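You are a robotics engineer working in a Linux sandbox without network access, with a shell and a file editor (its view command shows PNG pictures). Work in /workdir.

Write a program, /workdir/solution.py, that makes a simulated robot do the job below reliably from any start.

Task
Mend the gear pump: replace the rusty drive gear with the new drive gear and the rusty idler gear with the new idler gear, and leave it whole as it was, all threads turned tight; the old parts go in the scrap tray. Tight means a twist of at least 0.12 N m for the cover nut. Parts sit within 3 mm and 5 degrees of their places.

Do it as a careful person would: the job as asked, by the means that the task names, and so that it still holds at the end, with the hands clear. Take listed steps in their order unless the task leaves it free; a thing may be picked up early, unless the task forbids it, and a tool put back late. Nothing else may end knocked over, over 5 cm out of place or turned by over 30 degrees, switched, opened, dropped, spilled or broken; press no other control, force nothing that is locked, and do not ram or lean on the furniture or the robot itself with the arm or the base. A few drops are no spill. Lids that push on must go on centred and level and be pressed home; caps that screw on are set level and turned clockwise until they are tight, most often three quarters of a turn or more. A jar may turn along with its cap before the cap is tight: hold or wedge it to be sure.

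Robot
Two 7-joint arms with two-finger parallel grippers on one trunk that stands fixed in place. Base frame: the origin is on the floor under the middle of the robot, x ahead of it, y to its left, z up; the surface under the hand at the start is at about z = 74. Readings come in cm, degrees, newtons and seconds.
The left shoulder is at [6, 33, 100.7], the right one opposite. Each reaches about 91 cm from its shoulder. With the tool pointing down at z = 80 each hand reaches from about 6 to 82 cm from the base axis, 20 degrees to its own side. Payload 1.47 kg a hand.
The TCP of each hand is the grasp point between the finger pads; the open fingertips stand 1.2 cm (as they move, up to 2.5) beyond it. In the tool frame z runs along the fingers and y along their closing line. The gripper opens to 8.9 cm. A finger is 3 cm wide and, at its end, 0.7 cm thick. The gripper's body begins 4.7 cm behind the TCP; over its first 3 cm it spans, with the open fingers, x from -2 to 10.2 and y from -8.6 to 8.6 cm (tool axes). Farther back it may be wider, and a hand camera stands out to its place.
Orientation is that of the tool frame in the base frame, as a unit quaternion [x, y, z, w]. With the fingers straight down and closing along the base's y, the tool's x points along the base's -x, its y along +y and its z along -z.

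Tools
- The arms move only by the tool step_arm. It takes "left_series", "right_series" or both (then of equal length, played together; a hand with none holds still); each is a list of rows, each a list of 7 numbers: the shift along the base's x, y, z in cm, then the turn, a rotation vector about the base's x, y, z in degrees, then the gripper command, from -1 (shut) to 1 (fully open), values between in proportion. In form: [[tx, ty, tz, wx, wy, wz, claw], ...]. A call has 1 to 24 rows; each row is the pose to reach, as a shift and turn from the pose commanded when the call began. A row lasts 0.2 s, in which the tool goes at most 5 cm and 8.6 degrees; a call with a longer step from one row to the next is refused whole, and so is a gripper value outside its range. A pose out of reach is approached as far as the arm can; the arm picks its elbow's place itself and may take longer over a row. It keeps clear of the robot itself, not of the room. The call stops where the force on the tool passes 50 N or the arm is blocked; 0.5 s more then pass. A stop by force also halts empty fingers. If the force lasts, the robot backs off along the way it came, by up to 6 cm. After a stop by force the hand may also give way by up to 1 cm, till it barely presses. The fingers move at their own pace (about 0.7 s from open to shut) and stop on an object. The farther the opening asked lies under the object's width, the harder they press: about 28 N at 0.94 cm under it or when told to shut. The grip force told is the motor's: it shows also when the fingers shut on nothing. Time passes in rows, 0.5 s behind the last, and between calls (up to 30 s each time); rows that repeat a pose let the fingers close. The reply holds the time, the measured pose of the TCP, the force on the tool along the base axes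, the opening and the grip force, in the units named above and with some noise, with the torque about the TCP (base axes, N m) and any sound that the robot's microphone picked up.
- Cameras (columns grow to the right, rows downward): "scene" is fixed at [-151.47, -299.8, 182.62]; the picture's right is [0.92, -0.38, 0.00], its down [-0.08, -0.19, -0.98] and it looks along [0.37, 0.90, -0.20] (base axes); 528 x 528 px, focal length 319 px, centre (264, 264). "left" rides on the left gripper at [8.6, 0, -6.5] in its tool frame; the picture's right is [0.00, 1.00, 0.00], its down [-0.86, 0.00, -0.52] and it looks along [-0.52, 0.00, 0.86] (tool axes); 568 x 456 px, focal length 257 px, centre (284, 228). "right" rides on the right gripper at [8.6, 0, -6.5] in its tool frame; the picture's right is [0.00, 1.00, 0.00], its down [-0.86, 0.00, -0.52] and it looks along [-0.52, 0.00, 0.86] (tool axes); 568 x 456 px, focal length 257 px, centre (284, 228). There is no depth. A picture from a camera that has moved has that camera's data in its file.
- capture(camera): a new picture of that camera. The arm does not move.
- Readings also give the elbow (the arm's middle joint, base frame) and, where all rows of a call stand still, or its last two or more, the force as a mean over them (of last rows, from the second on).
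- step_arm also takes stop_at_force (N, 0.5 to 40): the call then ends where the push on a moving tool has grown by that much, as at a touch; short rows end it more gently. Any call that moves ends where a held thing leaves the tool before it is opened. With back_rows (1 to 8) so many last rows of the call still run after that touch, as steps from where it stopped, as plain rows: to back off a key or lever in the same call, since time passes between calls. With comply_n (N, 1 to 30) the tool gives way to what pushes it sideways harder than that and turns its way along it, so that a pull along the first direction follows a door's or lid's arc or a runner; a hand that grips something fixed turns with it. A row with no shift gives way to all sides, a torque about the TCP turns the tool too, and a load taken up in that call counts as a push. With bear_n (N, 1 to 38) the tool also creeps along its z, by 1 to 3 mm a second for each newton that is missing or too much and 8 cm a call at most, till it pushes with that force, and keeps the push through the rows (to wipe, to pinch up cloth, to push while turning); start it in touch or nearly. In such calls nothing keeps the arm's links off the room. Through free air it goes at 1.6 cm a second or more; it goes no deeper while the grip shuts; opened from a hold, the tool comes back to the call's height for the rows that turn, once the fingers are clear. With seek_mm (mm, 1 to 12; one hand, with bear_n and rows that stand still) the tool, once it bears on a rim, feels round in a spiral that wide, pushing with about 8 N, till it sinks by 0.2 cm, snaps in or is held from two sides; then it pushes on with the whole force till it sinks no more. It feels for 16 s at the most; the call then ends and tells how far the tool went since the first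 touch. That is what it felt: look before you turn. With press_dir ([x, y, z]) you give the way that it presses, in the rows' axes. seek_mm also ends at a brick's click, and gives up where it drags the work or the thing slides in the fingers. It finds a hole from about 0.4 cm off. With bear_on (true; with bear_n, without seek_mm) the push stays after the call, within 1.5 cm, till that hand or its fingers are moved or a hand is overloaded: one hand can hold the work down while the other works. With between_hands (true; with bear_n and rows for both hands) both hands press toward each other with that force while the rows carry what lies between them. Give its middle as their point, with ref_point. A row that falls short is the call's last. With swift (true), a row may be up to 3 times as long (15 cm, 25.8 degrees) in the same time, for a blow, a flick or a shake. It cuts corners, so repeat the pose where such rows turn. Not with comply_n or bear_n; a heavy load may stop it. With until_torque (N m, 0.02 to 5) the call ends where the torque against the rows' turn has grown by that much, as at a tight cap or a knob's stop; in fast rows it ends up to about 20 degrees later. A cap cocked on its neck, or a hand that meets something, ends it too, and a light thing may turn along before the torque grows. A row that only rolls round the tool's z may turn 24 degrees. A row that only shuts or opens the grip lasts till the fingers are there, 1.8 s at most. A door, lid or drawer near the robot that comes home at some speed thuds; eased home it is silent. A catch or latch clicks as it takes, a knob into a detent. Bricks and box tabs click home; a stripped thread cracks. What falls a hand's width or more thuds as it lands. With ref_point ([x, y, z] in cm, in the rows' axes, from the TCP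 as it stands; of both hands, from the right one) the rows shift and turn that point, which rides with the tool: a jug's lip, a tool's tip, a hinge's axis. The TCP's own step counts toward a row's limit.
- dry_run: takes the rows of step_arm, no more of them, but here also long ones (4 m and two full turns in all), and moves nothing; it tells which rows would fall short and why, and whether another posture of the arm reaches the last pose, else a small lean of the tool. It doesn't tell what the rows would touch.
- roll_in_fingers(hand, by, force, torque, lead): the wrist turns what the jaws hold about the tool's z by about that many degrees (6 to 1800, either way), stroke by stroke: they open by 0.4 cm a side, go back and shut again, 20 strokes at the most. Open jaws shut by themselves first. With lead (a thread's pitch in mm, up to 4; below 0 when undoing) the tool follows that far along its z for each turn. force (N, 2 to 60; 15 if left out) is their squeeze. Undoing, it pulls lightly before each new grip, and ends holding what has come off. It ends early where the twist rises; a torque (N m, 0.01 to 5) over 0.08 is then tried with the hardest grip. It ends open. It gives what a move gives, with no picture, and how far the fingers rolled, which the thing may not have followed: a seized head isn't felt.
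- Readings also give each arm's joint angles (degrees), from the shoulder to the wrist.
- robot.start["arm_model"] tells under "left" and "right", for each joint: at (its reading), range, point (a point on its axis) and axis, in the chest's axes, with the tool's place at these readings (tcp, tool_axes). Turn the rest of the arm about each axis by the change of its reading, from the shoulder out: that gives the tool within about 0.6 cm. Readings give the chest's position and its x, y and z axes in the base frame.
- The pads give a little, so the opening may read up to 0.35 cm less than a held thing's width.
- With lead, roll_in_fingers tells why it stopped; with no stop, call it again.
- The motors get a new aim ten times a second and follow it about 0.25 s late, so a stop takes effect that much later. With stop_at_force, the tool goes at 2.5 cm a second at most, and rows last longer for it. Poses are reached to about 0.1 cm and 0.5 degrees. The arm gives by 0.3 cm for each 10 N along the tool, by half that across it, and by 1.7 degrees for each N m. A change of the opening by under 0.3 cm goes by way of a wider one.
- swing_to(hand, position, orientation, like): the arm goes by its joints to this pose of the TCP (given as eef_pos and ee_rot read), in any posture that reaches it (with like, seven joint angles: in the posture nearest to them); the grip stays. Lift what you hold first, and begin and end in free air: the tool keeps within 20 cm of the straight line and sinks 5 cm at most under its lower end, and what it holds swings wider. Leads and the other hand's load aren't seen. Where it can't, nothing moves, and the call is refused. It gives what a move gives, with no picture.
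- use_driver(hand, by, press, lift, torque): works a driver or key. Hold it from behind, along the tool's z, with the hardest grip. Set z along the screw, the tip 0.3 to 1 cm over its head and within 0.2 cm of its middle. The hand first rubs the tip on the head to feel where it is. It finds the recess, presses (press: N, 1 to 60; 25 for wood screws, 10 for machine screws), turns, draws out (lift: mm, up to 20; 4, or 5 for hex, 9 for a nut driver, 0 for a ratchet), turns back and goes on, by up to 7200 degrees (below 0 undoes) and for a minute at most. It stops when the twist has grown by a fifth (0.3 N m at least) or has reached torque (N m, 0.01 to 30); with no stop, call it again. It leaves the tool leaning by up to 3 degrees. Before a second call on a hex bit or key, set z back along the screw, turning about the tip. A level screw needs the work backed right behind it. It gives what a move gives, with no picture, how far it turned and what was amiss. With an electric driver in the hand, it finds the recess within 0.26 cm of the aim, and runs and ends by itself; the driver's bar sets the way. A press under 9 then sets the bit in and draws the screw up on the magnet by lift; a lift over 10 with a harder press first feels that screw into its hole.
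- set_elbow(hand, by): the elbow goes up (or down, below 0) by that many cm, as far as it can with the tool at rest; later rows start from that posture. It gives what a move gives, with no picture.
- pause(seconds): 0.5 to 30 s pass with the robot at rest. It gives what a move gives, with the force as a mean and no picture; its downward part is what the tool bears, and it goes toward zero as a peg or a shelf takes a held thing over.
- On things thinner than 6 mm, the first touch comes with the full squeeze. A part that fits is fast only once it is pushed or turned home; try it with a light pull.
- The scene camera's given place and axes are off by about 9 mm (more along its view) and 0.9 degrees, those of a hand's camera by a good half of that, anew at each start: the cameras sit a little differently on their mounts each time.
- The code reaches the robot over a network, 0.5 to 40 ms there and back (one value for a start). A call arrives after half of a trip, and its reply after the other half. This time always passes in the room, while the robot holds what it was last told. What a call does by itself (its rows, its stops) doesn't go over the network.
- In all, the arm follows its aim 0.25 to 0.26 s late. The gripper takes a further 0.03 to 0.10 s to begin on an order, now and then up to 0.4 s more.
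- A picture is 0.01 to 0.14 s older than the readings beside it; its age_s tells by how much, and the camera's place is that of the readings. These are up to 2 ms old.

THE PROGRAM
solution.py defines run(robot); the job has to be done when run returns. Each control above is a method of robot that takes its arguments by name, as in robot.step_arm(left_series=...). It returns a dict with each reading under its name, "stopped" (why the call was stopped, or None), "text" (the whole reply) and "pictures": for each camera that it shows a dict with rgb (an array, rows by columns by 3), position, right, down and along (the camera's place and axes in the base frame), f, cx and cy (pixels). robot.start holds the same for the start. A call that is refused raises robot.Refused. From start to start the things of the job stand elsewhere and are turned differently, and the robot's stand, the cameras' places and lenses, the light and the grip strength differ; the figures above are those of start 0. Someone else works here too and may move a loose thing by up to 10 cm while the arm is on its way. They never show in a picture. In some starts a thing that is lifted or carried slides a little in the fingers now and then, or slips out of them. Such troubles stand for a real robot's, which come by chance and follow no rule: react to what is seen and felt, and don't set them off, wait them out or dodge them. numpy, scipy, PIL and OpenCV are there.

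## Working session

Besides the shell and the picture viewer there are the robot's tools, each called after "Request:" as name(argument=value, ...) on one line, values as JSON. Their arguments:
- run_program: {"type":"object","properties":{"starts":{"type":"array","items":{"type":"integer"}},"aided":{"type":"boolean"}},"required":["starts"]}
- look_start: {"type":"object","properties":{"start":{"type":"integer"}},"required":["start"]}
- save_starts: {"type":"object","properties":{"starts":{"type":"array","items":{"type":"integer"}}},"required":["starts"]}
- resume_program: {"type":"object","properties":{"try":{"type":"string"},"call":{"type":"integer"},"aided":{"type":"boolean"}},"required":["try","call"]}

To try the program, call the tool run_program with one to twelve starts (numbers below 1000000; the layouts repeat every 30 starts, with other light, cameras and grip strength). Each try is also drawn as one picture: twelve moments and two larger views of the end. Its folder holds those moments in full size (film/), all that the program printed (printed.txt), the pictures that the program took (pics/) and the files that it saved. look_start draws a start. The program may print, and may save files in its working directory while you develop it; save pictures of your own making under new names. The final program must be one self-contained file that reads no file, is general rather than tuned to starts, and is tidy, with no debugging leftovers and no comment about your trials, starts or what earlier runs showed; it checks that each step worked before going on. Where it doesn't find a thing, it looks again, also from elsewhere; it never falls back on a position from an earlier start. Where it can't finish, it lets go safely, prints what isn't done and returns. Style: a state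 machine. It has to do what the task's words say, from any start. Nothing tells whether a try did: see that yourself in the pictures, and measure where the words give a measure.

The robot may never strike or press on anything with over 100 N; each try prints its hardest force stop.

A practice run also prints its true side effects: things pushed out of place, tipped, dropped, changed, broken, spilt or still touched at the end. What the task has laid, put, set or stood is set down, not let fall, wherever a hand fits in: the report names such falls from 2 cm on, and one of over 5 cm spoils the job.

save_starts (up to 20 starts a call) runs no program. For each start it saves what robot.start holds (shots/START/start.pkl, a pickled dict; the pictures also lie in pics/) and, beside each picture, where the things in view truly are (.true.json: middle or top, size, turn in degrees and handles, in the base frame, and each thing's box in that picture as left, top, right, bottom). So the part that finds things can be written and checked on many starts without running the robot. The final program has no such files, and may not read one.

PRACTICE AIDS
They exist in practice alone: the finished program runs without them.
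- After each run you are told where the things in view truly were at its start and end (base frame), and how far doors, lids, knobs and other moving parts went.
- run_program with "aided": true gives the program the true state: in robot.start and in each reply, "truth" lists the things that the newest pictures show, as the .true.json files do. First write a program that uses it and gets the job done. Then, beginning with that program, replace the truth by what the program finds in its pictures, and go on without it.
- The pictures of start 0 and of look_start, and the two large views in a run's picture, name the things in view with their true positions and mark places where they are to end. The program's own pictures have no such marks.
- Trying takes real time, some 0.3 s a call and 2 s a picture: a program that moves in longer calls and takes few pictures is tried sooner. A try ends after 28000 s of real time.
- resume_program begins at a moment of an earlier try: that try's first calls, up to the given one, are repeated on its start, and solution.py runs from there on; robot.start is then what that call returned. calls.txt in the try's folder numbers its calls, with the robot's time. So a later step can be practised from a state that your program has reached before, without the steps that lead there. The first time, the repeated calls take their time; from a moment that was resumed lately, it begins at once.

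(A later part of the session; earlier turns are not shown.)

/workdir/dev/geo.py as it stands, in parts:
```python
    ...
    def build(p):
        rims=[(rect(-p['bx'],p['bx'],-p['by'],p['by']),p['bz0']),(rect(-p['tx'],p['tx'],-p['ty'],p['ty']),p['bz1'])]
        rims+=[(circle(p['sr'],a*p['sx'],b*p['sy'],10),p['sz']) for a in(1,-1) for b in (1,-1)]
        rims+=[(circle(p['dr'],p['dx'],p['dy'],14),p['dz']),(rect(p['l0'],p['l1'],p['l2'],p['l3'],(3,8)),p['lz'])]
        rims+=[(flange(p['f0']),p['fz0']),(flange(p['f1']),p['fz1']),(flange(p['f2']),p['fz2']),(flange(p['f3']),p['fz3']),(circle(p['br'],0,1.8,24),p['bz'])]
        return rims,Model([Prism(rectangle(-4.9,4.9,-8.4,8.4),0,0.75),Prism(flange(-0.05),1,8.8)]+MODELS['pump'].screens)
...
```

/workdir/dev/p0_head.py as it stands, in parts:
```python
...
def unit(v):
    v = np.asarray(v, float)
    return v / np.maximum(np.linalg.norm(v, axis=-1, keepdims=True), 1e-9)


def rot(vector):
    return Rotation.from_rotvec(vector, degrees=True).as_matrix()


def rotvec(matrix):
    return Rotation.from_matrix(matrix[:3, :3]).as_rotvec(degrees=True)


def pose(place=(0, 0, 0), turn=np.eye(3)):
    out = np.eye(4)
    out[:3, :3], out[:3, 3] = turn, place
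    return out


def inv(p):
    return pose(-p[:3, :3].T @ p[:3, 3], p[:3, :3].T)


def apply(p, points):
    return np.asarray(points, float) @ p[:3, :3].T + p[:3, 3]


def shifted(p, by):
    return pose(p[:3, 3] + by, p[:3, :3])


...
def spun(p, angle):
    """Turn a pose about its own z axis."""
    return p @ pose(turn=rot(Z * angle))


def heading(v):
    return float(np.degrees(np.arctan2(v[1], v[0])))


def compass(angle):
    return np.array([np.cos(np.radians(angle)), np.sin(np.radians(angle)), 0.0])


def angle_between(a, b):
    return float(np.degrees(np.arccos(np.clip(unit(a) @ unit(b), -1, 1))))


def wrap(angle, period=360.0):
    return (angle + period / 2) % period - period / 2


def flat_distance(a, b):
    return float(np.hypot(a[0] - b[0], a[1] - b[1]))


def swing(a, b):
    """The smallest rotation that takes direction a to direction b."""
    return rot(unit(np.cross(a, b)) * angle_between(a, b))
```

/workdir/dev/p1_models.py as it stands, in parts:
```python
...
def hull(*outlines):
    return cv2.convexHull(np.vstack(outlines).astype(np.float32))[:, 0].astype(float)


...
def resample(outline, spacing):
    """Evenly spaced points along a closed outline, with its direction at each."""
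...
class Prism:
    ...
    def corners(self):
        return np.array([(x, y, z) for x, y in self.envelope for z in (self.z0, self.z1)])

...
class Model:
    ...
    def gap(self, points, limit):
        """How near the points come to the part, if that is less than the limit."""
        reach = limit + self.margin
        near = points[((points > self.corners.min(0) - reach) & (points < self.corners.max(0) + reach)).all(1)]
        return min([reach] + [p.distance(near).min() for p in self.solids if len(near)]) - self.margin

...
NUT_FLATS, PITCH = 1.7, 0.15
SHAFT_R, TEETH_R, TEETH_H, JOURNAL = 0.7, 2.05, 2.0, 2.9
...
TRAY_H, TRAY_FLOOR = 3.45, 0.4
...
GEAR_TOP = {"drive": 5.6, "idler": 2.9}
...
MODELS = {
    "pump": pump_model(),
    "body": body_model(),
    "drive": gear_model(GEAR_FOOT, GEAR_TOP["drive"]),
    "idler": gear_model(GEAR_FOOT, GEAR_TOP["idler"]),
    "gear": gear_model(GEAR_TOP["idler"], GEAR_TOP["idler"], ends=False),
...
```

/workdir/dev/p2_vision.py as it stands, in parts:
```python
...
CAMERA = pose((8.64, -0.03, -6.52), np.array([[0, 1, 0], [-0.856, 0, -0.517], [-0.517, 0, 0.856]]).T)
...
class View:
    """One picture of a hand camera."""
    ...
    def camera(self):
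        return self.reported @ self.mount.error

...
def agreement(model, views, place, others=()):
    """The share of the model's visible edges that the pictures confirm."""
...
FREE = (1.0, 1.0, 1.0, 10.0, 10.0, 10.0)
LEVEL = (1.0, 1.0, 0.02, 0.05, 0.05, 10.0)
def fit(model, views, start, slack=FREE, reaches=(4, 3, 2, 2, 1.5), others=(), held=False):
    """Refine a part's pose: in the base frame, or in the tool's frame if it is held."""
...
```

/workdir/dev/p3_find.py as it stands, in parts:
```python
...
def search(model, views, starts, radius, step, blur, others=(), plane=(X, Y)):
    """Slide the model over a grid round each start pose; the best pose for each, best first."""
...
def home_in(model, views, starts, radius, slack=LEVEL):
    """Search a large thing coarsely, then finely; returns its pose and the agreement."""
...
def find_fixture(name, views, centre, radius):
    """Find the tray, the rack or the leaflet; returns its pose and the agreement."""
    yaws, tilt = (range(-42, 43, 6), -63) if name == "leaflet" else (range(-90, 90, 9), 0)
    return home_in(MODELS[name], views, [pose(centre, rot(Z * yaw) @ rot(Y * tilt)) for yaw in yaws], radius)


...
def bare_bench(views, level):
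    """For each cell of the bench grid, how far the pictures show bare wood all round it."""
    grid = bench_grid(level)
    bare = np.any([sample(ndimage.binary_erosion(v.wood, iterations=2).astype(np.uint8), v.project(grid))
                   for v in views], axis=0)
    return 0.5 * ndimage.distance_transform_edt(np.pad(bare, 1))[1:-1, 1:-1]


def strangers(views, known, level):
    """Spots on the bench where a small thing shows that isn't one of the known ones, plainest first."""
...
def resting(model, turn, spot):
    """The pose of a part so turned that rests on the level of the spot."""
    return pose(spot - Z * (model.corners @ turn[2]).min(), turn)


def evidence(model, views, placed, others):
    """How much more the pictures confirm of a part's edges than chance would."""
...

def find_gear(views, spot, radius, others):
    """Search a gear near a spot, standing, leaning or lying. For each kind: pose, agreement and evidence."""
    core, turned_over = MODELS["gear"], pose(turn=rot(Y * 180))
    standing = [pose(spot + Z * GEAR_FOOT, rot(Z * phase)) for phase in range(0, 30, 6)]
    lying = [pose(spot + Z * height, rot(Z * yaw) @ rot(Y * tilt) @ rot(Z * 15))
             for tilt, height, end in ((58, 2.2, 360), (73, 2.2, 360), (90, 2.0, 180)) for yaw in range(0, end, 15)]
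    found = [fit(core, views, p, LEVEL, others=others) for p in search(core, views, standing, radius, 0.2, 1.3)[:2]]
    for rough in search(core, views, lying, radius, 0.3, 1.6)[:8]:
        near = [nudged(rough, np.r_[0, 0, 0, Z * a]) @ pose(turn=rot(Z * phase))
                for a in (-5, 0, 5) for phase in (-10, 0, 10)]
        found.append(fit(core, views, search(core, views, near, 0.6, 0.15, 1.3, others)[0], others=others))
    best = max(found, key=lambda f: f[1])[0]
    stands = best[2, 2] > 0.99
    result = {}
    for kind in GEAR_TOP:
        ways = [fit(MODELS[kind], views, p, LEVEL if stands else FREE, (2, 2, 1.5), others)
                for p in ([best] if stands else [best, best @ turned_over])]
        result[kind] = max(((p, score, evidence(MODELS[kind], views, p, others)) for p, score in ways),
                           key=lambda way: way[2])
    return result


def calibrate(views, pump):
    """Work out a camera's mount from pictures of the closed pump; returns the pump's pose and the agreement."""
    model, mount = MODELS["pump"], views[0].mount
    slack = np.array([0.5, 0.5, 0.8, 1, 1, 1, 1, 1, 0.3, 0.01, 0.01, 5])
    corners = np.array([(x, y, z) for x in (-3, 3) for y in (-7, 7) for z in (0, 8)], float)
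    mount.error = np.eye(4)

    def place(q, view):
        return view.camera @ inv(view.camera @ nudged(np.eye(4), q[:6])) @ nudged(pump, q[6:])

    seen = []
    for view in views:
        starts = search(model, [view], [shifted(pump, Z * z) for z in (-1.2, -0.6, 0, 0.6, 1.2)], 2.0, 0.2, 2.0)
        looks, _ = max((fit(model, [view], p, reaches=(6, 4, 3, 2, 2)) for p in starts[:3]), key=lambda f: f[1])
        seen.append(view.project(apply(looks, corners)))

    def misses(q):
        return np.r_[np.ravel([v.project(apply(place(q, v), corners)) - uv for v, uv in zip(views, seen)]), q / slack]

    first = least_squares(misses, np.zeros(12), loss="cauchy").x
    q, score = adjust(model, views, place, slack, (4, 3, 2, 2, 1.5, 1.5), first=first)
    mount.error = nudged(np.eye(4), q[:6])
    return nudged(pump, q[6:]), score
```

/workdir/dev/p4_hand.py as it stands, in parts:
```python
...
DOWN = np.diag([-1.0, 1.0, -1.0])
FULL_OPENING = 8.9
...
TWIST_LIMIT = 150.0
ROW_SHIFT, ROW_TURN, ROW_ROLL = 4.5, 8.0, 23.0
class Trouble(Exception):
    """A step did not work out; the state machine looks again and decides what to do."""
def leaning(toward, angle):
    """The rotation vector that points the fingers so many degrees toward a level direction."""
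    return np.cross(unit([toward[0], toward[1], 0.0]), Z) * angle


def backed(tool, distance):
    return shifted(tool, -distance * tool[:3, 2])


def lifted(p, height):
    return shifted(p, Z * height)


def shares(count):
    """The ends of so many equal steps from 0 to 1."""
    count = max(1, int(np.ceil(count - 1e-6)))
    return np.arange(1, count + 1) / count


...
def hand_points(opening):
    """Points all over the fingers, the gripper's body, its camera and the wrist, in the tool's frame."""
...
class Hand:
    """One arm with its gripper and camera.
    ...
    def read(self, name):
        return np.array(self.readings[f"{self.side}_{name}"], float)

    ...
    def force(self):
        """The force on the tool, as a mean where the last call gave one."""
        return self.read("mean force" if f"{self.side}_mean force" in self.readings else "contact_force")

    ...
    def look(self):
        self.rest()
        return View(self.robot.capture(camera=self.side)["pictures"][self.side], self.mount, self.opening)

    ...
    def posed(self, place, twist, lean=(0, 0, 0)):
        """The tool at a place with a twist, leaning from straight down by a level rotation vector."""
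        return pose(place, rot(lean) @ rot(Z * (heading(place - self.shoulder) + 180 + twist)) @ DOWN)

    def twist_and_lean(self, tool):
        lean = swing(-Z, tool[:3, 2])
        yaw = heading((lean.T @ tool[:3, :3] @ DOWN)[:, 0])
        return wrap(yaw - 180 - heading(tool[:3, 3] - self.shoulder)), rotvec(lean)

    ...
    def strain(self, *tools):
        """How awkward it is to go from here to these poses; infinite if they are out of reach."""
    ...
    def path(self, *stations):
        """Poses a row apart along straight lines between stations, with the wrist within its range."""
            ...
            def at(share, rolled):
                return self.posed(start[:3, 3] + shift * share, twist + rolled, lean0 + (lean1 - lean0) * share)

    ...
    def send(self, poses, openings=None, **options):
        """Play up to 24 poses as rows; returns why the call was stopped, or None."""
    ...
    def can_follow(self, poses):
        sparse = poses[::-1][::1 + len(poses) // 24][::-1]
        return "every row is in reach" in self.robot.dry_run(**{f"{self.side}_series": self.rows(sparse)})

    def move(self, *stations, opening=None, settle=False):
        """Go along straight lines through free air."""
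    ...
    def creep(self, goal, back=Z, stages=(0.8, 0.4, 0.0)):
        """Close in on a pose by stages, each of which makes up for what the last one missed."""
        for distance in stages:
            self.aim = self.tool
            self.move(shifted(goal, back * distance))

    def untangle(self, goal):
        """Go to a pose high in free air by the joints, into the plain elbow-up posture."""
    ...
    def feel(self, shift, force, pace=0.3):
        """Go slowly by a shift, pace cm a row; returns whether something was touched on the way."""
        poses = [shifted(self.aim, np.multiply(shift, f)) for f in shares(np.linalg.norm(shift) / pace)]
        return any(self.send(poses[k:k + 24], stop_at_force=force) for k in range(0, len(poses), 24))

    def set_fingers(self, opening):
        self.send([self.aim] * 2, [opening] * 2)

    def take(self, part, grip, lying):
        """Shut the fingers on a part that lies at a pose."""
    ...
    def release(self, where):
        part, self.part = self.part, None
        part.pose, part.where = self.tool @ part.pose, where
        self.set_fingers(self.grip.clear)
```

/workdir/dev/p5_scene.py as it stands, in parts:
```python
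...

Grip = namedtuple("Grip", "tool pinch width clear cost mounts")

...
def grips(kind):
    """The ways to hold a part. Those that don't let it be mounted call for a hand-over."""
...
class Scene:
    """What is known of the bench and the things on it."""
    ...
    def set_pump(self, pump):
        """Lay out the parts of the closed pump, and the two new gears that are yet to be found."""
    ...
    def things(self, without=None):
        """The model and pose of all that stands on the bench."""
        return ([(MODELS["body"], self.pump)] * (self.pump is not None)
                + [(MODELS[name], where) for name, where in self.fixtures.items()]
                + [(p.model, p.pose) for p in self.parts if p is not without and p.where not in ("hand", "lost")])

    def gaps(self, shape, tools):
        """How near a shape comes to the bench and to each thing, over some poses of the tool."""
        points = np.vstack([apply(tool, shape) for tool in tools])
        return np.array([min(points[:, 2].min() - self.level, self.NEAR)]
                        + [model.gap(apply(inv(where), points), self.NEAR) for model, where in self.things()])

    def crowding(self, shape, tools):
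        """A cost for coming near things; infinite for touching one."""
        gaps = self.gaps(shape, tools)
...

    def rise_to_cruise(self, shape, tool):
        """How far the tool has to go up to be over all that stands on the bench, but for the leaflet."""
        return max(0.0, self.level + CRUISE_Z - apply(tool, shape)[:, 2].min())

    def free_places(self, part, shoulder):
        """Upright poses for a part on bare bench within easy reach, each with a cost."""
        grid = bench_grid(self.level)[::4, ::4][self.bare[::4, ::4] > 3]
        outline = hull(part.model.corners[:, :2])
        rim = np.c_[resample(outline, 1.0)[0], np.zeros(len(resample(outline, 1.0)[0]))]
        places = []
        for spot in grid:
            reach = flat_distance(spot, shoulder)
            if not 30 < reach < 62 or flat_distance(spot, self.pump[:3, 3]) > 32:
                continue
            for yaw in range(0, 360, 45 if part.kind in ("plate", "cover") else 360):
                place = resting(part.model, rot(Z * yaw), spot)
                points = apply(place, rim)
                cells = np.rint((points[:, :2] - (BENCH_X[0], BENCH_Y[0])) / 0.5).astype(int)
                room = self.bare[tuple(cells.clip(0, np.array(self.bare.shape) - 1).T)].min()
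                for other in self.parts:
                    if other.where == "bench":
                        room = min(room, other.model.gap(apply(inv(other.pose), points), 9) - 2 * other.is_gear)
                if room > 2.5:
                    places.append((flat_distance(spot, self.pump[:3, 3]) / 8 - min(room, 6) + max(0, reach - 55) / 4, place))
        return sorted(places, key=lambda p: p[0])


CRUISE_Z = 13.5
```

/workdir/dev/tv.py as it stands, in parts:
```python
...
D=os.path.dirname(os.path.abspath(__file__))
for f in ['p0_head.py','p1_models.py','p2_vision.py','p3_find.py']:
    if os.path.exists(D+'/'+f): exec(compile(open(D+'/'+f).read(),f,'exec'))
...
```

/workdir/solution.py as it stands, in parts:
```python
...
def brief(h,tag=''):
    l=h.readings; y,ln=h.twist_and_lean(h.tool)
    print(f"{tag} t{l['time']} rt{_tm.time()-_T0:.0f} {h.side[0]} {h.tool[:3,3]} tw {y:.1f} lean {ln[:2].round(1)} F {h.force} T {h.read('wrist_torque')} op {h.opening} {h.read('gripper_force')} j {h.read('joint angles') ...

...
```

```bash
cd /workdir/dev && python3 - <<'E'
s=open('p5_scene.py').read()
s=s.replace('\n\nCRUISE_Z = 13.5\n','')
s=s.replace('Grip = namedtuple(','CRUISE_Z = 13.5\nGrip = namedtuple(')
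s=s.replace('''        outline = hull(part.model.corners[:, :2])
        rim = np.c_[resample(outline, 1.0)[0], np.zeros(len(resample(outline, 1.0)[0]))]
''','''        rim = np.pad(hull(part.model.corners[:, :2]), ((0, 0), (0, 1)))
''')
open('p5_scene.py','w').write(s)
s=open('p3_find.py').read()
s=s.replace('''def find_gear(views, spot, radius, others):
    """Search a gear near a spot, standing, leaning or lying. For each kind: pose, agreement and evidence."""
''','''def find_gear(views, spot, radius, others):
    """Search a gear near a spot, standing, leaning or lying; returns its kind, its pose and the agreement."""
''')
s=s[:s.index("    result = {}\n    for kind in GEAR_TOP:")]+'''    ways = []
    for kind in GEAR_TOP:
        for start in [best] if stands else [best, best @ turned_over]:
            place, score = fit(MODELS[kind], views, start, LEVEL if stands else FREE, (2, 2, 1.5), others)
            sunk = max(0.0, spot[2] - 0.3 - apply(place, MODELS[kind].corners)[:, 2].min())
            ways.append((evidence(MODELS[kind], views, place, others) - 100 * sunk, kind, place, score))
    return max(ways, key=lambda way: way[0])[1:]


def find_flat_part(kind, views, spot, radius, others):
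    """Search a nut, the plate or the cover lying flat near a spot; returns its pose and the agreement."""
    model = MODELS[kind]
    if kind != "nut":
        return home_in(model, views, [pose(spot, rot(Z * yaw)) for yaw in range(0, 360, 10)], radius + 6)
    starts = search(model, views, [pose(spot, rot(Z * yaw)) for yaw in range(0, 60, 10)], radius, 0.15, 1.3, others)
    return max((fit(model, views, p, LEVEL, others=others) for p in starts[:2]), key=lambda f: f[1])


'''+s[s.index("def calibrate("):]
open('p3_find.py','w').write(s)
E
cat > p6_job.py <<'E'

# -------------------------------------------------------- the state machine

class Repair:
    """Each state is a method that does one step, checks it and returns the next state."""
    SEEN = 0.35
    PATIENCE = 8

    def __init__(self, robot):
        self.robot, self.scene = robot, Scene()
        readings = dict(robot.start)
        self.hands = self.left, self.right = [Hand(robot, side, readings) for side in ("left", "right")]
        self.views = [View(readings["pictures"][hand.side], hand.mount, hand.opening) for hand in self.hands]
        self.jobs, self.troubles = None, 0

    def run(self, state):
        while state:
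            try:
                state = state()
            except Exception as trouble:
                print(f"In {state.__name__}: {trouble}")
                self.troubles += 1
                state = self.recover if self.troubles <= self.PATIENCE else None if state == self.give_up else self.give_up

    @property
    def part(self):
        return self.jobs[0][0]

    @property
    def holder(self):
        return next((hand for hand in self.hands if hand.part), None)

    def other(self, hand):
        return self.right if hand is self.left else self.left

    # -- getting about

    def go(self, hand, goal, opening=FULL_OPENING, then=()):
        """Travel to a pose by the lowest clear way; returns whether there is one."""
        scene, shape = self.scene, hand.shape(opening)
        needed = scene.gaps(shape, [hand.aim, goal]).clip(None, 1.8) - 0.2
        near = flat_distance(hand.aim[:3, 3], goal[:3, 3]) < 3 and np.linalg.norm(rotvec(goal @ inv(hand.aim))) < 10
        routes = [[]] * near
        for extra, pull in ((0, 0), (4, 0), (2, 6), (9, 3), (7, 12), (16, 16)):
            tops = [lifted(p, scene.rise_to_cruise(shape, p)) for p in (hand.aim, goal)]
            overs = [shifted(p, Z * extra + pull * unit((hand.shoulder - p[:3, 3]) * (1, 1, 0))) for p in tops]
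            routes.append([tops[0], *overs, tops[1]])
        for route in routes:
            stations = [hand.aim, *route, goal]
            stations = [b for a, b in zip(stations, stations[1:]) if not np.allclose(a, b)] or [goal]
            poses = hand.path(hand.aim, *stations)
            if (scene.gaps(shape, poses) >= needed).all() and hand.can_follow(poses + hand.path(goal, *then)):
                hand.move(*stations, opening=None if hand.part else opening)
                return True
        return False

    def approach(self, options, opening=FULL_OPENING):
        """Take the cheapest of some (cost, hand, hover pose, final pose, note) that can be reached.

        The hand ends at the hover pose, and the option is returned without its cost.
        """
        options = sorted((o for o in options if np.isfinite(o[0])), key=lambda o: o[0])
        for fresh in (False, True):
            for hand in dict.fromkeys(o[1] for o in options):
                self.park(self.other(hand))
                if fresh:
                    self.park(hand, afresh=True)
                for _, _, hover, final, note in [o for o in options if o[1] is hand][:6]:
                    if self.go(hand, hover, opening, then=[final]):
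                        return hand, hover, final, note
        raise Trouble("no hand has a clear way there")

    def park(self, hand, afresh=False):
        """Take a hand out of the other's way, and sort out its posture if that has gone askew."""
        goal = hand.posed(np.array([42.0, 48.0 * hand.sign, self.scene.level + 31]), 0)
        if not hand.parked and not self.go(hand, goal):
            hand.move(lifted(hand.aim, max(0.0, goal[2, 3] - hand.aim[2, 3])))
            afresh = True
        if afresh or abs(hand.read("joint angles")[2]) > 45:
            hand.untangle(goal)
        hand.parked = True

    def withdraw(self, hand):
        """Go straight up, away from whatever the fingers have been at."""
        rise = self.scene.rise_to_cruise(hand.shape(hand.asked), hand.aim)
        hand.move(lifted(hand.aim, min(rise, 7.0)))

    def nearest_hand(self, spot):
        return min(self.hands, key=lambda h: flat_distance(spot, h.shoulder) - 12 * (h is self.left) + 5 * h.parked)

    # -- looking

    def peer(self, hand, target, distance, count):
        """Pictures of a point from different sides."""
        views, shape = [], hand.shape(FULL_OPENING)
        tools = [backed(hand.posed(target, twist, leaning(target - hand.shoulder, lean)), distance)
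                 for twist in range(-135, 136, 30) for lean in (0, 15, 30)]
        costs = [self.scene.crowding(shape, [tool]) for tool in tools]
        for _ in range(count):
            sides = [view.camera[:3, 3] - target for view in views]
            apart = [min([40] + [angle_between((t @ CAMERA)[:3, 3] - target, side) for side in sides]) for t in tools]
            self.approach([(cost + hand.strain(t) - a / 5, hand, t, t, None) for cost, t, a in zip(costs, tools, apart)])
            views.append(hand.look())
        return views

    def overview(self, hand, x, y):
        """A picture from high over a point of the bench, looking away from the robot."""
        tool = hand.posed(np.array([x, y, self.scene.level + 28]), -140 * hand.sign)
        self.approach([(0, hand, tool, tool, None)])
        return hand.look()

    def sweep(self):
        """Pictures of the whole bench, from places that differ from one try to the next."""
        shift = 4.0 * (self.troubles % 3)
        return [self.overview(hand, x + shift, y * hand.sign) for hand in self.hands for x, y in ((44, 25), (44, 0), (30, 8))]

    def refit(self, view, part, slack, held=False):
        """The part's pose in a new picture, near where it was, and the agreement."""
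        others = [] if held else self.scene.things(without=part)
        frame = view.tool if held else np.eye(4)
        period = 30 if part.is_gear else 60 if part.kind == "nut" else 6
        starts = [frame @ spun(part.pose, period * k / 6) for k in range(-3, 3)]
        plane = view.tool[:3, (0, 2)].T if held else (X, Y)
        starts = [part.pose] + [inv(frame) @ p for p in search(part.model, [view], starts, 0.9, 0.1, 1.5, others, plane)[:2]]
        found = [fit(part.model, [view], p, slack, (3, 2, 2, 1.5), others, held) for p in starts]
        return max(found, key=lambda f: f[1] + 0.02 * (f is found[0]))

    def sight(self, hand, part, slack=LEVEL):
        """Check in a new picture that a part is where it is thought to be, and note just how it lies."""
        place, score = self.refit(hand.look(), part, slack)
        if score < self.SEEN:
            part.where = "lost"
            raise Trouble(f"the {part.name} is not where it was")
        part.pose = place

    def sight_load(self, hand):
        """Check how the held part lies in the fingers; returns the picture."""
        view, part = hand.look(), hand.part
        place, score = self.refit(view, part, IN_HAND, held=True)
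        if score >= self.SEEN:
            part.pose = place
        return view

    def examine(self, spot, wanted):
        """Look closely at a spot on the bench; returns whether one of the wanted parts is there."""
        scene = self.scene
        views = self.peer(self.nearest_hand(spot), spot + Z * 4, 11, 3)
        self.views += views
        if wanted[0].is_gear:
            kind, place, score = find_gear(views, spot, 2.5, scene.things())
        else:
            kind, (place, score) = wanted[0].kind, find_flat_part(wanted[0].kind, views, spot, 2.5, scene.things())
        for part in wanted:
            if part.kind == kind and score >= self.SEEN:
                part.pose, part.where = place, "bench"
                return True
        return False

    # -- states: finding things

    def find_pump(self):
        scene = self.scene
        found = [f for view in self.views for f in find_pump(view, scene.level)]
        for hand in self.hands:
            self.park(hand, afresh=True)
        if max([0] + [score for _, score in found]) < 0.62 or self.troubles:
            self.views = self.sweep()
            found = [f for view in self.views for f in find_pump(view, scene.level)]
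        if not found:
            raise Trouble("the pump is not to be seen")
        scene.set_pump(max(found, key=lambda f: f[1])[0])
        return self.calibrate

    def calibrate(self):
        """Work out how each camera sits, and where exactly the pump stands."""
        scene = self.scene
        for hand in (self.right, self.left):
            x, y, _ = middle = scene.pump[:3, 3]
            wide = self.overview(hand, x - 6, y + 16 * hand.sign)
            views = self.peer(hand, middle + Z * 7, 12, 4) + [wide]
            pump, score = calibrate(views, scene.pump)
            if score < 0.5:
                raise Trouble(f"the {hand.side} camera's pictures don't agree with the pump")
            hand.mount.known = True
            scene.set_pump(pump)
            self.views = [wide] + self.views + views[:-1]
        return self.survey

    def survey(self):
        """Find the tray, the rack, the leaflet, the free bench and the new gears."""
        scene = self.scene
        if self.troubles:
            self.views = self.sweep() + self.views
        for name, offset in (("tray", -5 * Y), ("rack", -5 * Y), ("leaflet", 22 * X)):
            scene.fixtures[name], score = find_fixture(name, self.views[:4], scene.pump[:3, 3] + offset, 36)
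            if name == "tray" and score < 0.25:
                raise Trouble("the scrap tray is not to be seen")
        scene.bare = bare_bench(self.views, scene.level)
        for gear in scene.new:
            gear.where = "lost"
        spots = strangers(self.views, scene.things(), scene.level)[:6]
        for spot in sorted(spots[:2], key=lambda s: self.nearest_hand(s).parked) + spots[2:]:
            wanted = [gear for gear in scene.new if gear.where == "lost"]
            if wanted and all(flat_distance(spot, g.pose[:3, 3]) > 4 for g in scene.new if g not in wanted):
                self.examine(spot, wanted)
        if any(gear.where == "lost" for gear in scene.new):
            raise Trouble("a new gear is not to be seen")
        for name in ("tray", "rack"):
            scene.fixtures[name], _ = fit(MODELS[name], self.views, scene.fixtures[name], LEVEL, (3, 2, 2))
        self.jobs = ([(part, "bench") for part in (*scene.nuts, scene.cover, scene.plate)]
                     + [(gear, "tray") for gear in scene.rusty]
                     + [(part, "pump") for part in (*scene.new, scene.plate, scene.cover, *scene.nuts)])
        return self.choose

    def hunt(self):
        """Find a part that has been moved or dropped: first round its last place, then all over the bench."""
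        scene, part = self.scene, self.part
        last = np.r_[part.pose[:2, 3], scene.level]
        for wide in (False, True):
            views = self.sweep() if wide else self.peer(self.nearest_hand(last), last + Z * 3, 20, 3)
            spots = strangers(views, scene.things(), scene.level)[:5]
            if any(self.examine(spot, [part]) for spot in sorted(spots, key=lambda s: flat_distance(s, last))[:3]):
                return self.choose
        raise Trouble(f"the {part.name} is not to be seen")

    # -- states: the work

    def choose(self):
        """Decide the next step from where the part in question is, and where it has to go."""
        while self.jobs and self.part.where == self.jobs[0][1]:
            self.jobs.pop(0)
            self.troubles = 0
        if not self.jobs:
            return self.finish
        part, goal = self.jobs[0]
        if part.where == "lost":
            return self.hunt
        if part.kind == "nut" and part.where in ("pump", "stud"):
            return self.tighten if goal == "pump" else self.unscrew
        if part.where != "hand":
            return self.pick_up
        if goal != "pump":
            return self.scrap if goal == "tray" else self.set_aside
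        return self.mount if self.holder.grip.mounts else self.hand_over

    def reach_for(self, part, hands, bias=lambda hand, tool: 0.0):
        """Bring the best hand over a part; returns the hand and its grip."""
        options = []
        for hand in hands:
            for grip in grips(part.kind):
                tool = part.pose @ grip.tool
                hover = lifted(tool, 5.5)
                cost = grip.cost + hand.strain(tool, hover) + 2.5 * (hand is self.right) + bias(hand, tool)
                if np.isfinite(cost):
                    cost += self.scene.crowding(hand_points(grip.clear), [tool, lifted(tool, 2.5), hover])
                    options.append((cost, hand, hover, tool, grip))
        hand, _, _, grip = self.approach(options)
        return hand, grip

    def close_in(self, hand, tool, opening):
        """Go down to a grip from over it, ready to stop at a touch."""
        hand.set_fingers(opening)
        hand.aim = hand.tool
        hand.move(lifted(tool, 4.5))
        if hand.feel(-Z * 4.0, 6, pace=0.5):
            raise Trouble("the fingers met something on their way down")
        hand.creep(tool, stages=(0.25, 0.0))

    def pick_up(self):
        part, fitted = self.part, self.part.where == "pump"
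        for _ in range(3):
            planned = part.pose
            hand, grip = self.reach_for(part, self.hands)
            if not fitted:
                self.sight(hand, part)
            if np.linalg.norm((part.pose - planned)[:3, 3]) < 0.5:
                break
        self.close_in(hand, part.pose @ grip.tool, grip.clear)
        hand.take(part, grip, part.pose)
        if hand.feel(Z * (5.0 if fitted else 1.0), 15, pace=0.5):
            raise Trouble(f"the {part.name} does not lift")
        return self.choose

    def put_down(self, hand, place, where):
        """Lower the held part from right over a place until it rests there, and let go."""
        part = hand.part
        tool = place @ inv(part.pose)
        hand.move(lifted(tool, 1.2))
        if not hand.feel(-Z * 2.2, 3, pace=0.2) or abs(hand.tool[2, 3] - tool[2, 3]) > 0.8:
            raise Trouble(f"the {part.name} did not come to rest where it should")
        hand.release(where)
        part.pose = lifted(part.pose, place[2, 3] - part.pose[2, 3])
        self.withdraw(hand)

    def carry_over(self, hand, places):
        """Bring the held part over the best of some (cost, pose); returns that pose."""
        shape, options = hand.shape(None), []
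        for cost, place in places:
            tool = place @ inv(hand.part.pose)
            hover = lifted(tool, self.scene.rise_to_cruise(shape, tool))
            cost += hand.strain(tool, hover)
            if np.isfinite(cost):
                body = hand_points(hand.grip.clear)
                cost += self.scene.crowding(body, [lifted(tool, h) for h in (0.1, 3, 6)] + [hover])
                options.append((cost, hand, hover, tool, place))
        return self.approach(options)[3]

    def set_aside(self):
        """Set the held part down on bare bench, within the left hand's reach."""
        scene, hand, part = self.scene, self.holder, self.part
        spins = range(0, 360, 360 if part.kind in ("plate", "cover") else 60)
        places = [(cost, spun(place, a)) for cost, place in scene.free_places(part, self.left.shoulder)
                  if flat_distance(place[:3, 3], hand.shoulder) < 66 for a in spins]
        place = self.carry_over(hand, places[:90])
        self.sight_load(hand)
        self.put_down(hand, place, "bench")
        return self.choose

    def scrap(self):
        """Lay the held gear down in the tray."""
        scene, hand, gear = self.scene, self.holder, self.part
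        tray = scene.fixtures["tray"]
        self.carry_over(hand, scene.tray_places(gear))
        view = self.sight_load(hand)
        scene.fixtures["tray"], score = fit(MODELS["tray"], [view], tray, LEVEL, (4, 3, 2, 2))
        self.put_down(hand, self.carry_over(hand, scene.tray_places(gear)), "tray")
        return self.choose

    def mount(self):
        """Fit the held part into or onto the pump."""
        scene, hand, part = self.scene, self.holder, self.part
        seats = [spun(part.seat, a) for a in range(0, 360, {"plate": 180, "cover": 360}.get(part.kind, 30))]
        if part.kind == "nut":
            seats = [(-hand.twist_and_lean(seat @ inv(part.pose))[0] / 50, seat) for seat in seats]
        else:
            seats = [(0.0, seat) for seat in seats]
        seat = self.carry_over(hand, seats)
        self.sight_load(hand)
        first_touch, rests = FITTING[part.kind]
        tool = seat @ inv(part.pose)
        hand.creep(lifted(tool, first_touch + 0.3), stages=(1.2, 0.6, 0.0))
        for attempt in range(12):
            touched = hand.feel(Z * (tool[2, 3] + rests - 0.5 - hand.aim[2, 3]), 4, pace=0.3)
            height = hand.tool[2, 3] - tool[2, 3]
            if touched and height < rests + 0.25:
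                break
            if not touched:
                raise Trouble(f"the {part.name} found no seat")
            if part.is_gear and height < TEETH_H + 0.3:
                seat = spun(seat, 5 * (attempt + 1) * (-1) ** attempt)
                tool = seat @ inv(part.pose)
                hand.creep(lifted(tool, height + 0.25), stages=(0.0,))
            else:
                hand.creep(shifted(tool, Z * (height + 0.3) + 0.18 * compass(137.5 * attempt)), stages=(0.2, 0.0))
        else:
            raise Trouble(f"the {part.name} does not go home")
        hand.release("stud" if part.kind == "nut" else "pump")
        part.pose = lifted(seat, rests)
        if part.kind != "nut":
            self.withdraw(hand)
            self.sight(hand, part, SEATED)
            if part.kind == "drive":
                scene.new[1].seat = spun(scene.new[1].seat, wrap(heading(part.seat[:3, 0]) - heading(part.pose[:3, 0]), 30))
        return self.choose

    def grip_nut(self, way):
        """Set the left hand's open fingers round a nut on its stud, for turning it up (1) or down (-1)."""
        nut = self.part
        self.withdraw(self.left)
        hand, grip = self.reach_for(nut, [self.left], lambda h, tool: way * h.twist_and_lean(tool)[0] / 20)
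        self.sight(hand, nut, SEATED)
        nut.pose = pose(np.r_[nut.seat[:2, 3], max(nut.pose[2, 3], nut.seat[2, 3])], rot(Z * heading(nut.pose[:3, 0])))
        tool = nut.pose @ grip.tool
        self.close_in(hand, tool, grip.clear)
        return hand, grip

    def stroke(self, hand, nut, to_twist, pace=ROW_ROLL, pull=0.0, **options):
        """Turn the gripped nut along its thread until the wrist has this twist; returns why that stopped, or None."""
        start, angle = hand.aim, to_twist - hand.twist_and_lean(hand.aim)[0]
        rise = max(PITCH * angle / 360, nut.seat[2, 3] - nut.pose[2, 3])
        poses = [lifted(spun(start, -angle * f), rise * f) for f in shares(abs(angle) / pace)]
        poses += [lifted(poses[-1], pull)] * (3 if pull else 0)
        stopped = any(hand.send(poses[k:k + 24], **options) for k in range(0, len(poses), 24))
        turned = hand.twist_and_lean(hand.aim)[0] - to_twist + angle
        nut.pose = lifted(spun(nut.pose, turned), rise * turned / angle)
        return stopped

    def regrip(self, hand, nut, grip, twist, squeeze=0.0):
        """Open, roll by whole faces of the nut to about this twist, and shut again."""
        tool = lifted(hand.aim, nut.pose[2, 3] + grip.tool[2, 3] - hand.aim[2, 3])
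        angle = 60 * round((twist - hand.twist_and_lean(tool)[0]) / 60)
        poses = [hand.aim] + [spun(tool, -angle * f) for f in shares(abs(angle) / ROW_ROLL)]
        hand.send(poses + poses[-1:], [grip.clear] * len(poses) + [squeeze])
        if abs(hand.opening - grip.width) > 0.35:
            raise Trouble("the fingers missed the nut")

    def unscrew(self):
        nut = self.part
        hand, grip = self.grip_nut(1)
        hand.set_fingers(0.0)
        nut.where = "stud"
        for _ in range(14):
            if self.stroke(hand, nut, TWIST_LIMIT, pull=0.25):
                raise Trouble("the nut does not turn")
            if hand.force[2] > -1.5:
                top = hand.aim
                if not hand.feel(Z * 1.2, 5):
                    hand.take(nut, grip, hand.tool @ inv(grip.tool))
                    return self.choose
                hand.move(top)
            self.regrip(hand, nut, grip, -TWIST_LIMIT)
        raise Trouble("the nut does not come off")

    def tighten(self):
        nut = self.part
        hand, grip = self.grip_nut(-1)
        hand.set_fingers(0.0)
        for _ in range(14):
            slow = nut.pose[2, 3] - nut.seat[2, 3] < 0.25
            if self.stroke(hand, nut, -TWIST_LIMIT, 6 if slow else ROW_ROLL, until_torque=0.15):
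                break
            self.regrip(hand, nut, grip, TWIST_LIMIT)
        else:
            raise Trouble("the nut does not get tight")
        hand.set_fingers(grip.clear)
        self.withdraw(hand)
        self.sight(hand, nut, SEATED)
        nut.where = "pump"
        return self.choose

    def hand_over(self):
        raise Trouble("no hand-over yet")

    # -- states: trouble and the end

    def recover(self):
        """Get the hands clear, then go on from what is known."""
        for hand in self.hands:
            if not hand.parked:
                hand.aim = hand.tool
                if not hand.part and hand.opening < 3:
                    hand.set_fingers(3.0)
                self.withdraw(hand)
        if self.jobs is not None:
            return self.choose
        return self.survey if self.left.mount.known else self.find_pump

    def finish(self):
        for hand in self.hands:
            self.park(hand)
        print("The pump is mended.")

    def give_up(self):
        print("Not done: " + "; ".join(f"{part.name} to the {goal}" for part, goal in self.jobs or []))


IN_HAND = (0.5, 0.03, 0.5, 0.5, 10.0, 10.0)
SEATED = (0.05, 0.05, 0.5, 0.3, 0.3, 10.0)
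FITTING = {"drive": (2.9, 0.0), "idler": (2.9, 0.0), "plate": (4.6, 0.0), "cover": (3.8, 0.0), "nut": (1.4, 1.0)}


def run(robot):
    repair = Repair(robot)
    repair.run(repair.find_pump)
E
cat >> p5_scene.py <<'E'

    def tray_places(self, gear):
        """Poses for the held gear lying on the tray's floor, each with a cost."""
        tray, places = self.fixtures["tray"], []
        scrap = [p for p in self.parts if p.where == "tray"]
        for yaw, lean in ((yaw, lean) for yaw in range(0, 360, 30) for lean in (0, 30, 48, 58)):
            turn = tray[:3, :3] @ rot(Z * yaw) @ rot(Y * -lean) @ DOWN @ gear.pose[:3, :3]
            if not 45 < angle_between(turn[:, 2], Z) < 135:
                continue
            for spot in apply(tray, [(x, y, TRAY_FLOOR) for x in (-2, 0, 2) for y in (-4.5, -2, 2, 4.5)]):
                place = resting(gear.model, turn, spot)
                fallen = np.vstack([apply(p, gear.model.corners)
                                    for p in (place, pose(place[:3, 3], swing(turn[:, 2], turn[:, 2] * (1, 1, 0)) @ turn))])
                room = ((6.1, 8.6) - np.abs(apply(inv(tray), fallen)[:, :2]).max(0)).min()
                room = min([room] + [p.model.gap(apply(inv(p.pose), fallen), 4) - 0.7 for p in scrap])
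                if room > 0.5:
                    off_side = abs(apply(inv(tray), spot)[1])
                    places.append((1 / room + (62 - lean) / 30 - (0 if scrap else off_side / 3), place))
        return places
E
cat > dbg.py <<'E'

# ---- dev harness
import pickle as _pk, time as _tm, base64 as _b64, zlib as _zl, traceback as _tb, builtins as _bi
np.set_printoptions(suppress=True,precision=2,linewidth=200)
_T0=_tm.time(); _LOG=open('log.txt','w'); _G={'calls':0,'time':0,'pics':0,'truth':None,'job':None}
def log(*a): _LOG.write(f"[{_G['calls']:3d} t{_G['time']:6.1f} r{_tm.time()-_T0:4.0f}] "+' '.join(map(str,a))+'\n'); _LOG.flush()
def print(*a): log('PRINT',*a); _bi.print(f"t{_G['time']}",*a)
def pv(P): return f"{P[:3,3]} {rotvec(P).round(1)}"
class _Proxy:
    def __init__(s,r): s._r=r; s.start=r.start; s.Refused=r.Refused
    def __getattr__(s,n):
        f=getattr(s._r,n)
        def g(**k):
            try: r=f(**k)
            except s.Refused as e:
                log('REFUSED',n,e); raise
            finally: _G['calls']+=1
            if n=='dry_run':
                if 'every row is in reach' not in r: log('   dry',str(r)[:160])
                return r
            _G['time']=r.get('time',_G['time'])
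            if n=='capture':
                _G['truth']=r.get('truth'); return r
            side=k.get('hand') or ('left' if 'left_series' in k else 'right' if 'right_series' in k else None)
            if side:
                o={a:b for a,b in k.items() if 'series' not in a and a not in('hand','like','position','orientation')}
                snd=[f'{a}={b}' for a,b in r.items() if 'sound' in a or 'heard' in a]
                log(f"   {n[:5]} {side[0]} n{len(k.get(side+'_series',[]))}",o or '',np.array(r[side+'_eef_pos']),'F',r.get(side+'_mean force',r[side+'_contact_force']),'T',r[side+'_wrist_torque'],'op',r[side+'_opening'],r[side+'_gripper_force'],'j',np.round(r[side+'_joint angles']).astype(int).tolist(),(r['stopped'] or '')[:110],*snd)
            return r
        return g
def _wrap(cls,name,after):
    f=getattr(cls,name)
    def g(s,*a,**k):
        r=f(s,*a,**k); after(s,r,*a,**k); return r
    g.__name__=name; setattr(cls,name,g)
_look=Hand.look
def _look2(s):
    v=_look(s); _G['pics']+=1; v.n=_G['pics']; j=_G['job']
    pic={'rgb':v.rgb,'f':v.focal,'cx':v.centre[0]+.5,'cy':v.centre[1]+.5,'position':v.reported[:3,3],'right':v.reported[:3,0],'down':v.reported[:3,1],'along':v.reported[:3,2]}
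    _pk.dump({'pic':pic,'cam':s.side,'opening':v.opening,'truth':_G['truth'],'mount':s.mount.error,'pump':j.scene.pump,'fixtures':dict(j.scene.fixtures),'level':j.scene.level,'parts':[(p.name,p.kind,p.where,p.pose) for p in j.scene.parts]},open(f"v{v.n:03d}.pkl",'wb'))
    log('  LOOK',v.n,s.side); return v
Hand.look=_look2
def _truth(name):
    return ' | '.join(f"{t['centre']} y{t['yaw']} t{t['tilt']}" for t in (_G['truth'] or []) if t['name']==name)
def _refit_after(s,r,view,part,slack,held=False):
    P=view.tool@r[0] if held else r[0]; c=(part.model.corners[:,2].min()+part.model.corners[:,2].max())/2
    log('  REFIT',part.name,'held' if held else '','score %.2f'%r[1],'change',(r[0]-part.pose)[:3,3],rotvec(r[0]@inv(part.pose)).round(1),'mid',apply(P,[0,0,c]),'y%.1f t%.1f'%(heading(P[:3,0]),angle_between(P[:3,2],Z)),'TRUE',_truth(part.name))
_wrap(Repair,'refit',_refit_after)
def _wrapf(name,fmt):
    f=globals()[name]
    def g(*a,**k):
        t=_tm.time(); r=f(*a,**k); log('  '+name.upper(),fmt(r,*a),'%.1fs'%(_tm.time()-t)); return r
    globals()[name]=g
_wrapf('calibrate',lambda r,views,p:f"{pv(r[0])} score {r[1]:.2f} mount {pv(views[0].mount.error)}")
_wrapf('find_fixture',lambda r,name,*a:f"{name} {pv(r[0])} {r[1]:.2f}")
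_wrapf('strangers',lambda r,*a:[p[:2].tolist() for p in r])
_wrapf('find_gear',lambda r,*a:f"{r[0]} {r[1][:3,3]} axis {r[1][:3,2]} {r[2]:.2f} TRUE {_truth('new '+r[0]+' gear')}")
_wrapf('find_flat_part',lambda r,k,*a:f"{k} {pv(r[0])} {r[1]:.2f}")
_wrapf('find_pump',lambda r,*a:[(p[:2,3].round(1).tolist(),round(s,2)) for p,s in r])
def _dump(j,name):
    sc=j.scene; ix=lambda p: None if p is None else sc.parts.index(p)
    if j.jobs is None: return
    d={'state':name,'pump':sc.pump,'fixtures':sc.fixtures,'bare':np.minimum(sc.bare*10,255).astype(np.uint8),'parts':[{k:v for k,v in vars(p).items() if k!='model'} for p in sc.parts],'jobs':[(ix(p),g) for p,g in j.jobs],'pics':_G['pics'],'calls':_G['calls'],
       'hands':[{'error':h.mount.error,'aim':h.aim,'asked':h.asked,'part':ix(h.part),'grip':tuple(h.grip) if h.grip else None,'parked':h.parked} for h in j.hands],'readings':{k:v for k,v in j.left.readings.items() if k not in('pictures','truth','text')}}
    open(f"s{_G['calls']:04d}_{name}.b64",'w').write(_b64.b64encode(_zl.compress(_pk.dumps(d))).decode())
def _restore(robot,blob):
    d=_pk.loads(_zl.decompress(_b64.b64decode(blob))); j=Repair.__new__(Repair); j.robot=robot; j.scene=sc=Scene(); j.views=[]; j.troubles=0
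    rd=d['readings']; j.hands=j.left,j.right=[Hand(robot,s,rd) for s in('left','right')]
    sc.set_pump(d['pump']); sc.fixtures=d['fixtures']; sc.bare=d['bare']/10
    for p,v in zip(sc.parts,d['parts']): vars(p).update(v)
    j.jobs=[(sc.parts[i],g) for i,g in d['jobs']]; _G['pics']=d['pics']; _G['calls']=d['calls']
    for h,v in zip(j.hands,d['hands']):
        h.mount.error=v['error']; h.mount.known=True; h.aim=v['aim']; h.asked=v['asked']; h.parked=v['parked']; h.settled=False
        h.part=None if v['part'] is None else sc.parts[v['part']]; h.grip=Grip(*v['grip']) if v['grip'] else None
    return j,d['state']
def _state(name):
    f=getattr(Repair,name)
    def g(s):
        if name!='choose':
            log('STATE',name,s.part.name if s.jobs else ''); _dump(s,name)
            if globals().get('STOP') and STOP(s,name): return None
        try: return f(s)
        except Trouble: raise
        except Exception: log(_tb.format_exc()); raise
    g.__name__=name; setattr(Repair,name,g)
for _n in 'find_pump calibrate survey hunt choose pick_up set_aside scrap mount unscrew tighten hand_over recover inspect finish give_up'.split():
    if hasattr(Repair,_n): _state(_n)
def run(robot):
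    robot=_Proxy(robot)
    if globals().get('BLOB'): j,st=_restore(robot,BLOB)
    else: j,st=Repair(robot),'find_pump'
    _G['job']=j
    if globals().get('SCRIPT'): return SCRIPT(j)
    j.run(getattr(j,st))
E
cat > build.sh <<'E'
#!/bin/bash
# usage: build.sh [final|dev] [state.b64] [extra.py]
cd /workdir/dev
cat p0_head.py p1_models.py p2_vision.py p3_find.py p4_hand.py p5_scene.py p6_job.py > ../solution.py
if [ "$1" != final ]; then cat dbg.py >> ../solution.py
  [ -n "$2" ] && [ "$2" != - ] && echo "BLOB='$(cat $2)'" >> ../solution.py
  [ -n "$3" ] && cat $3 >> ../solution.py
fi
cd /tmp && python3 -c "exec(compile(open('/workdir/solution.py').read(),'s','exec'))" && echo built
E
chmod +x build.sh; ./build.sh dev; cat ../runs/010_start0/calls.txt | tail -12
```

```text
built
23 32.9 s capture
24 32.9 s capture
25 36.8 s step_arm
26 37.8 s pause
27 39.0 s step_arm
28 40.1 s step_arm
29 41.2 s step_arm
30 42.3 s step_arm
31 42.3 s capture
32 42.3 s capture
33 42.4 s dry_run
34 42.4 s dry_run
```

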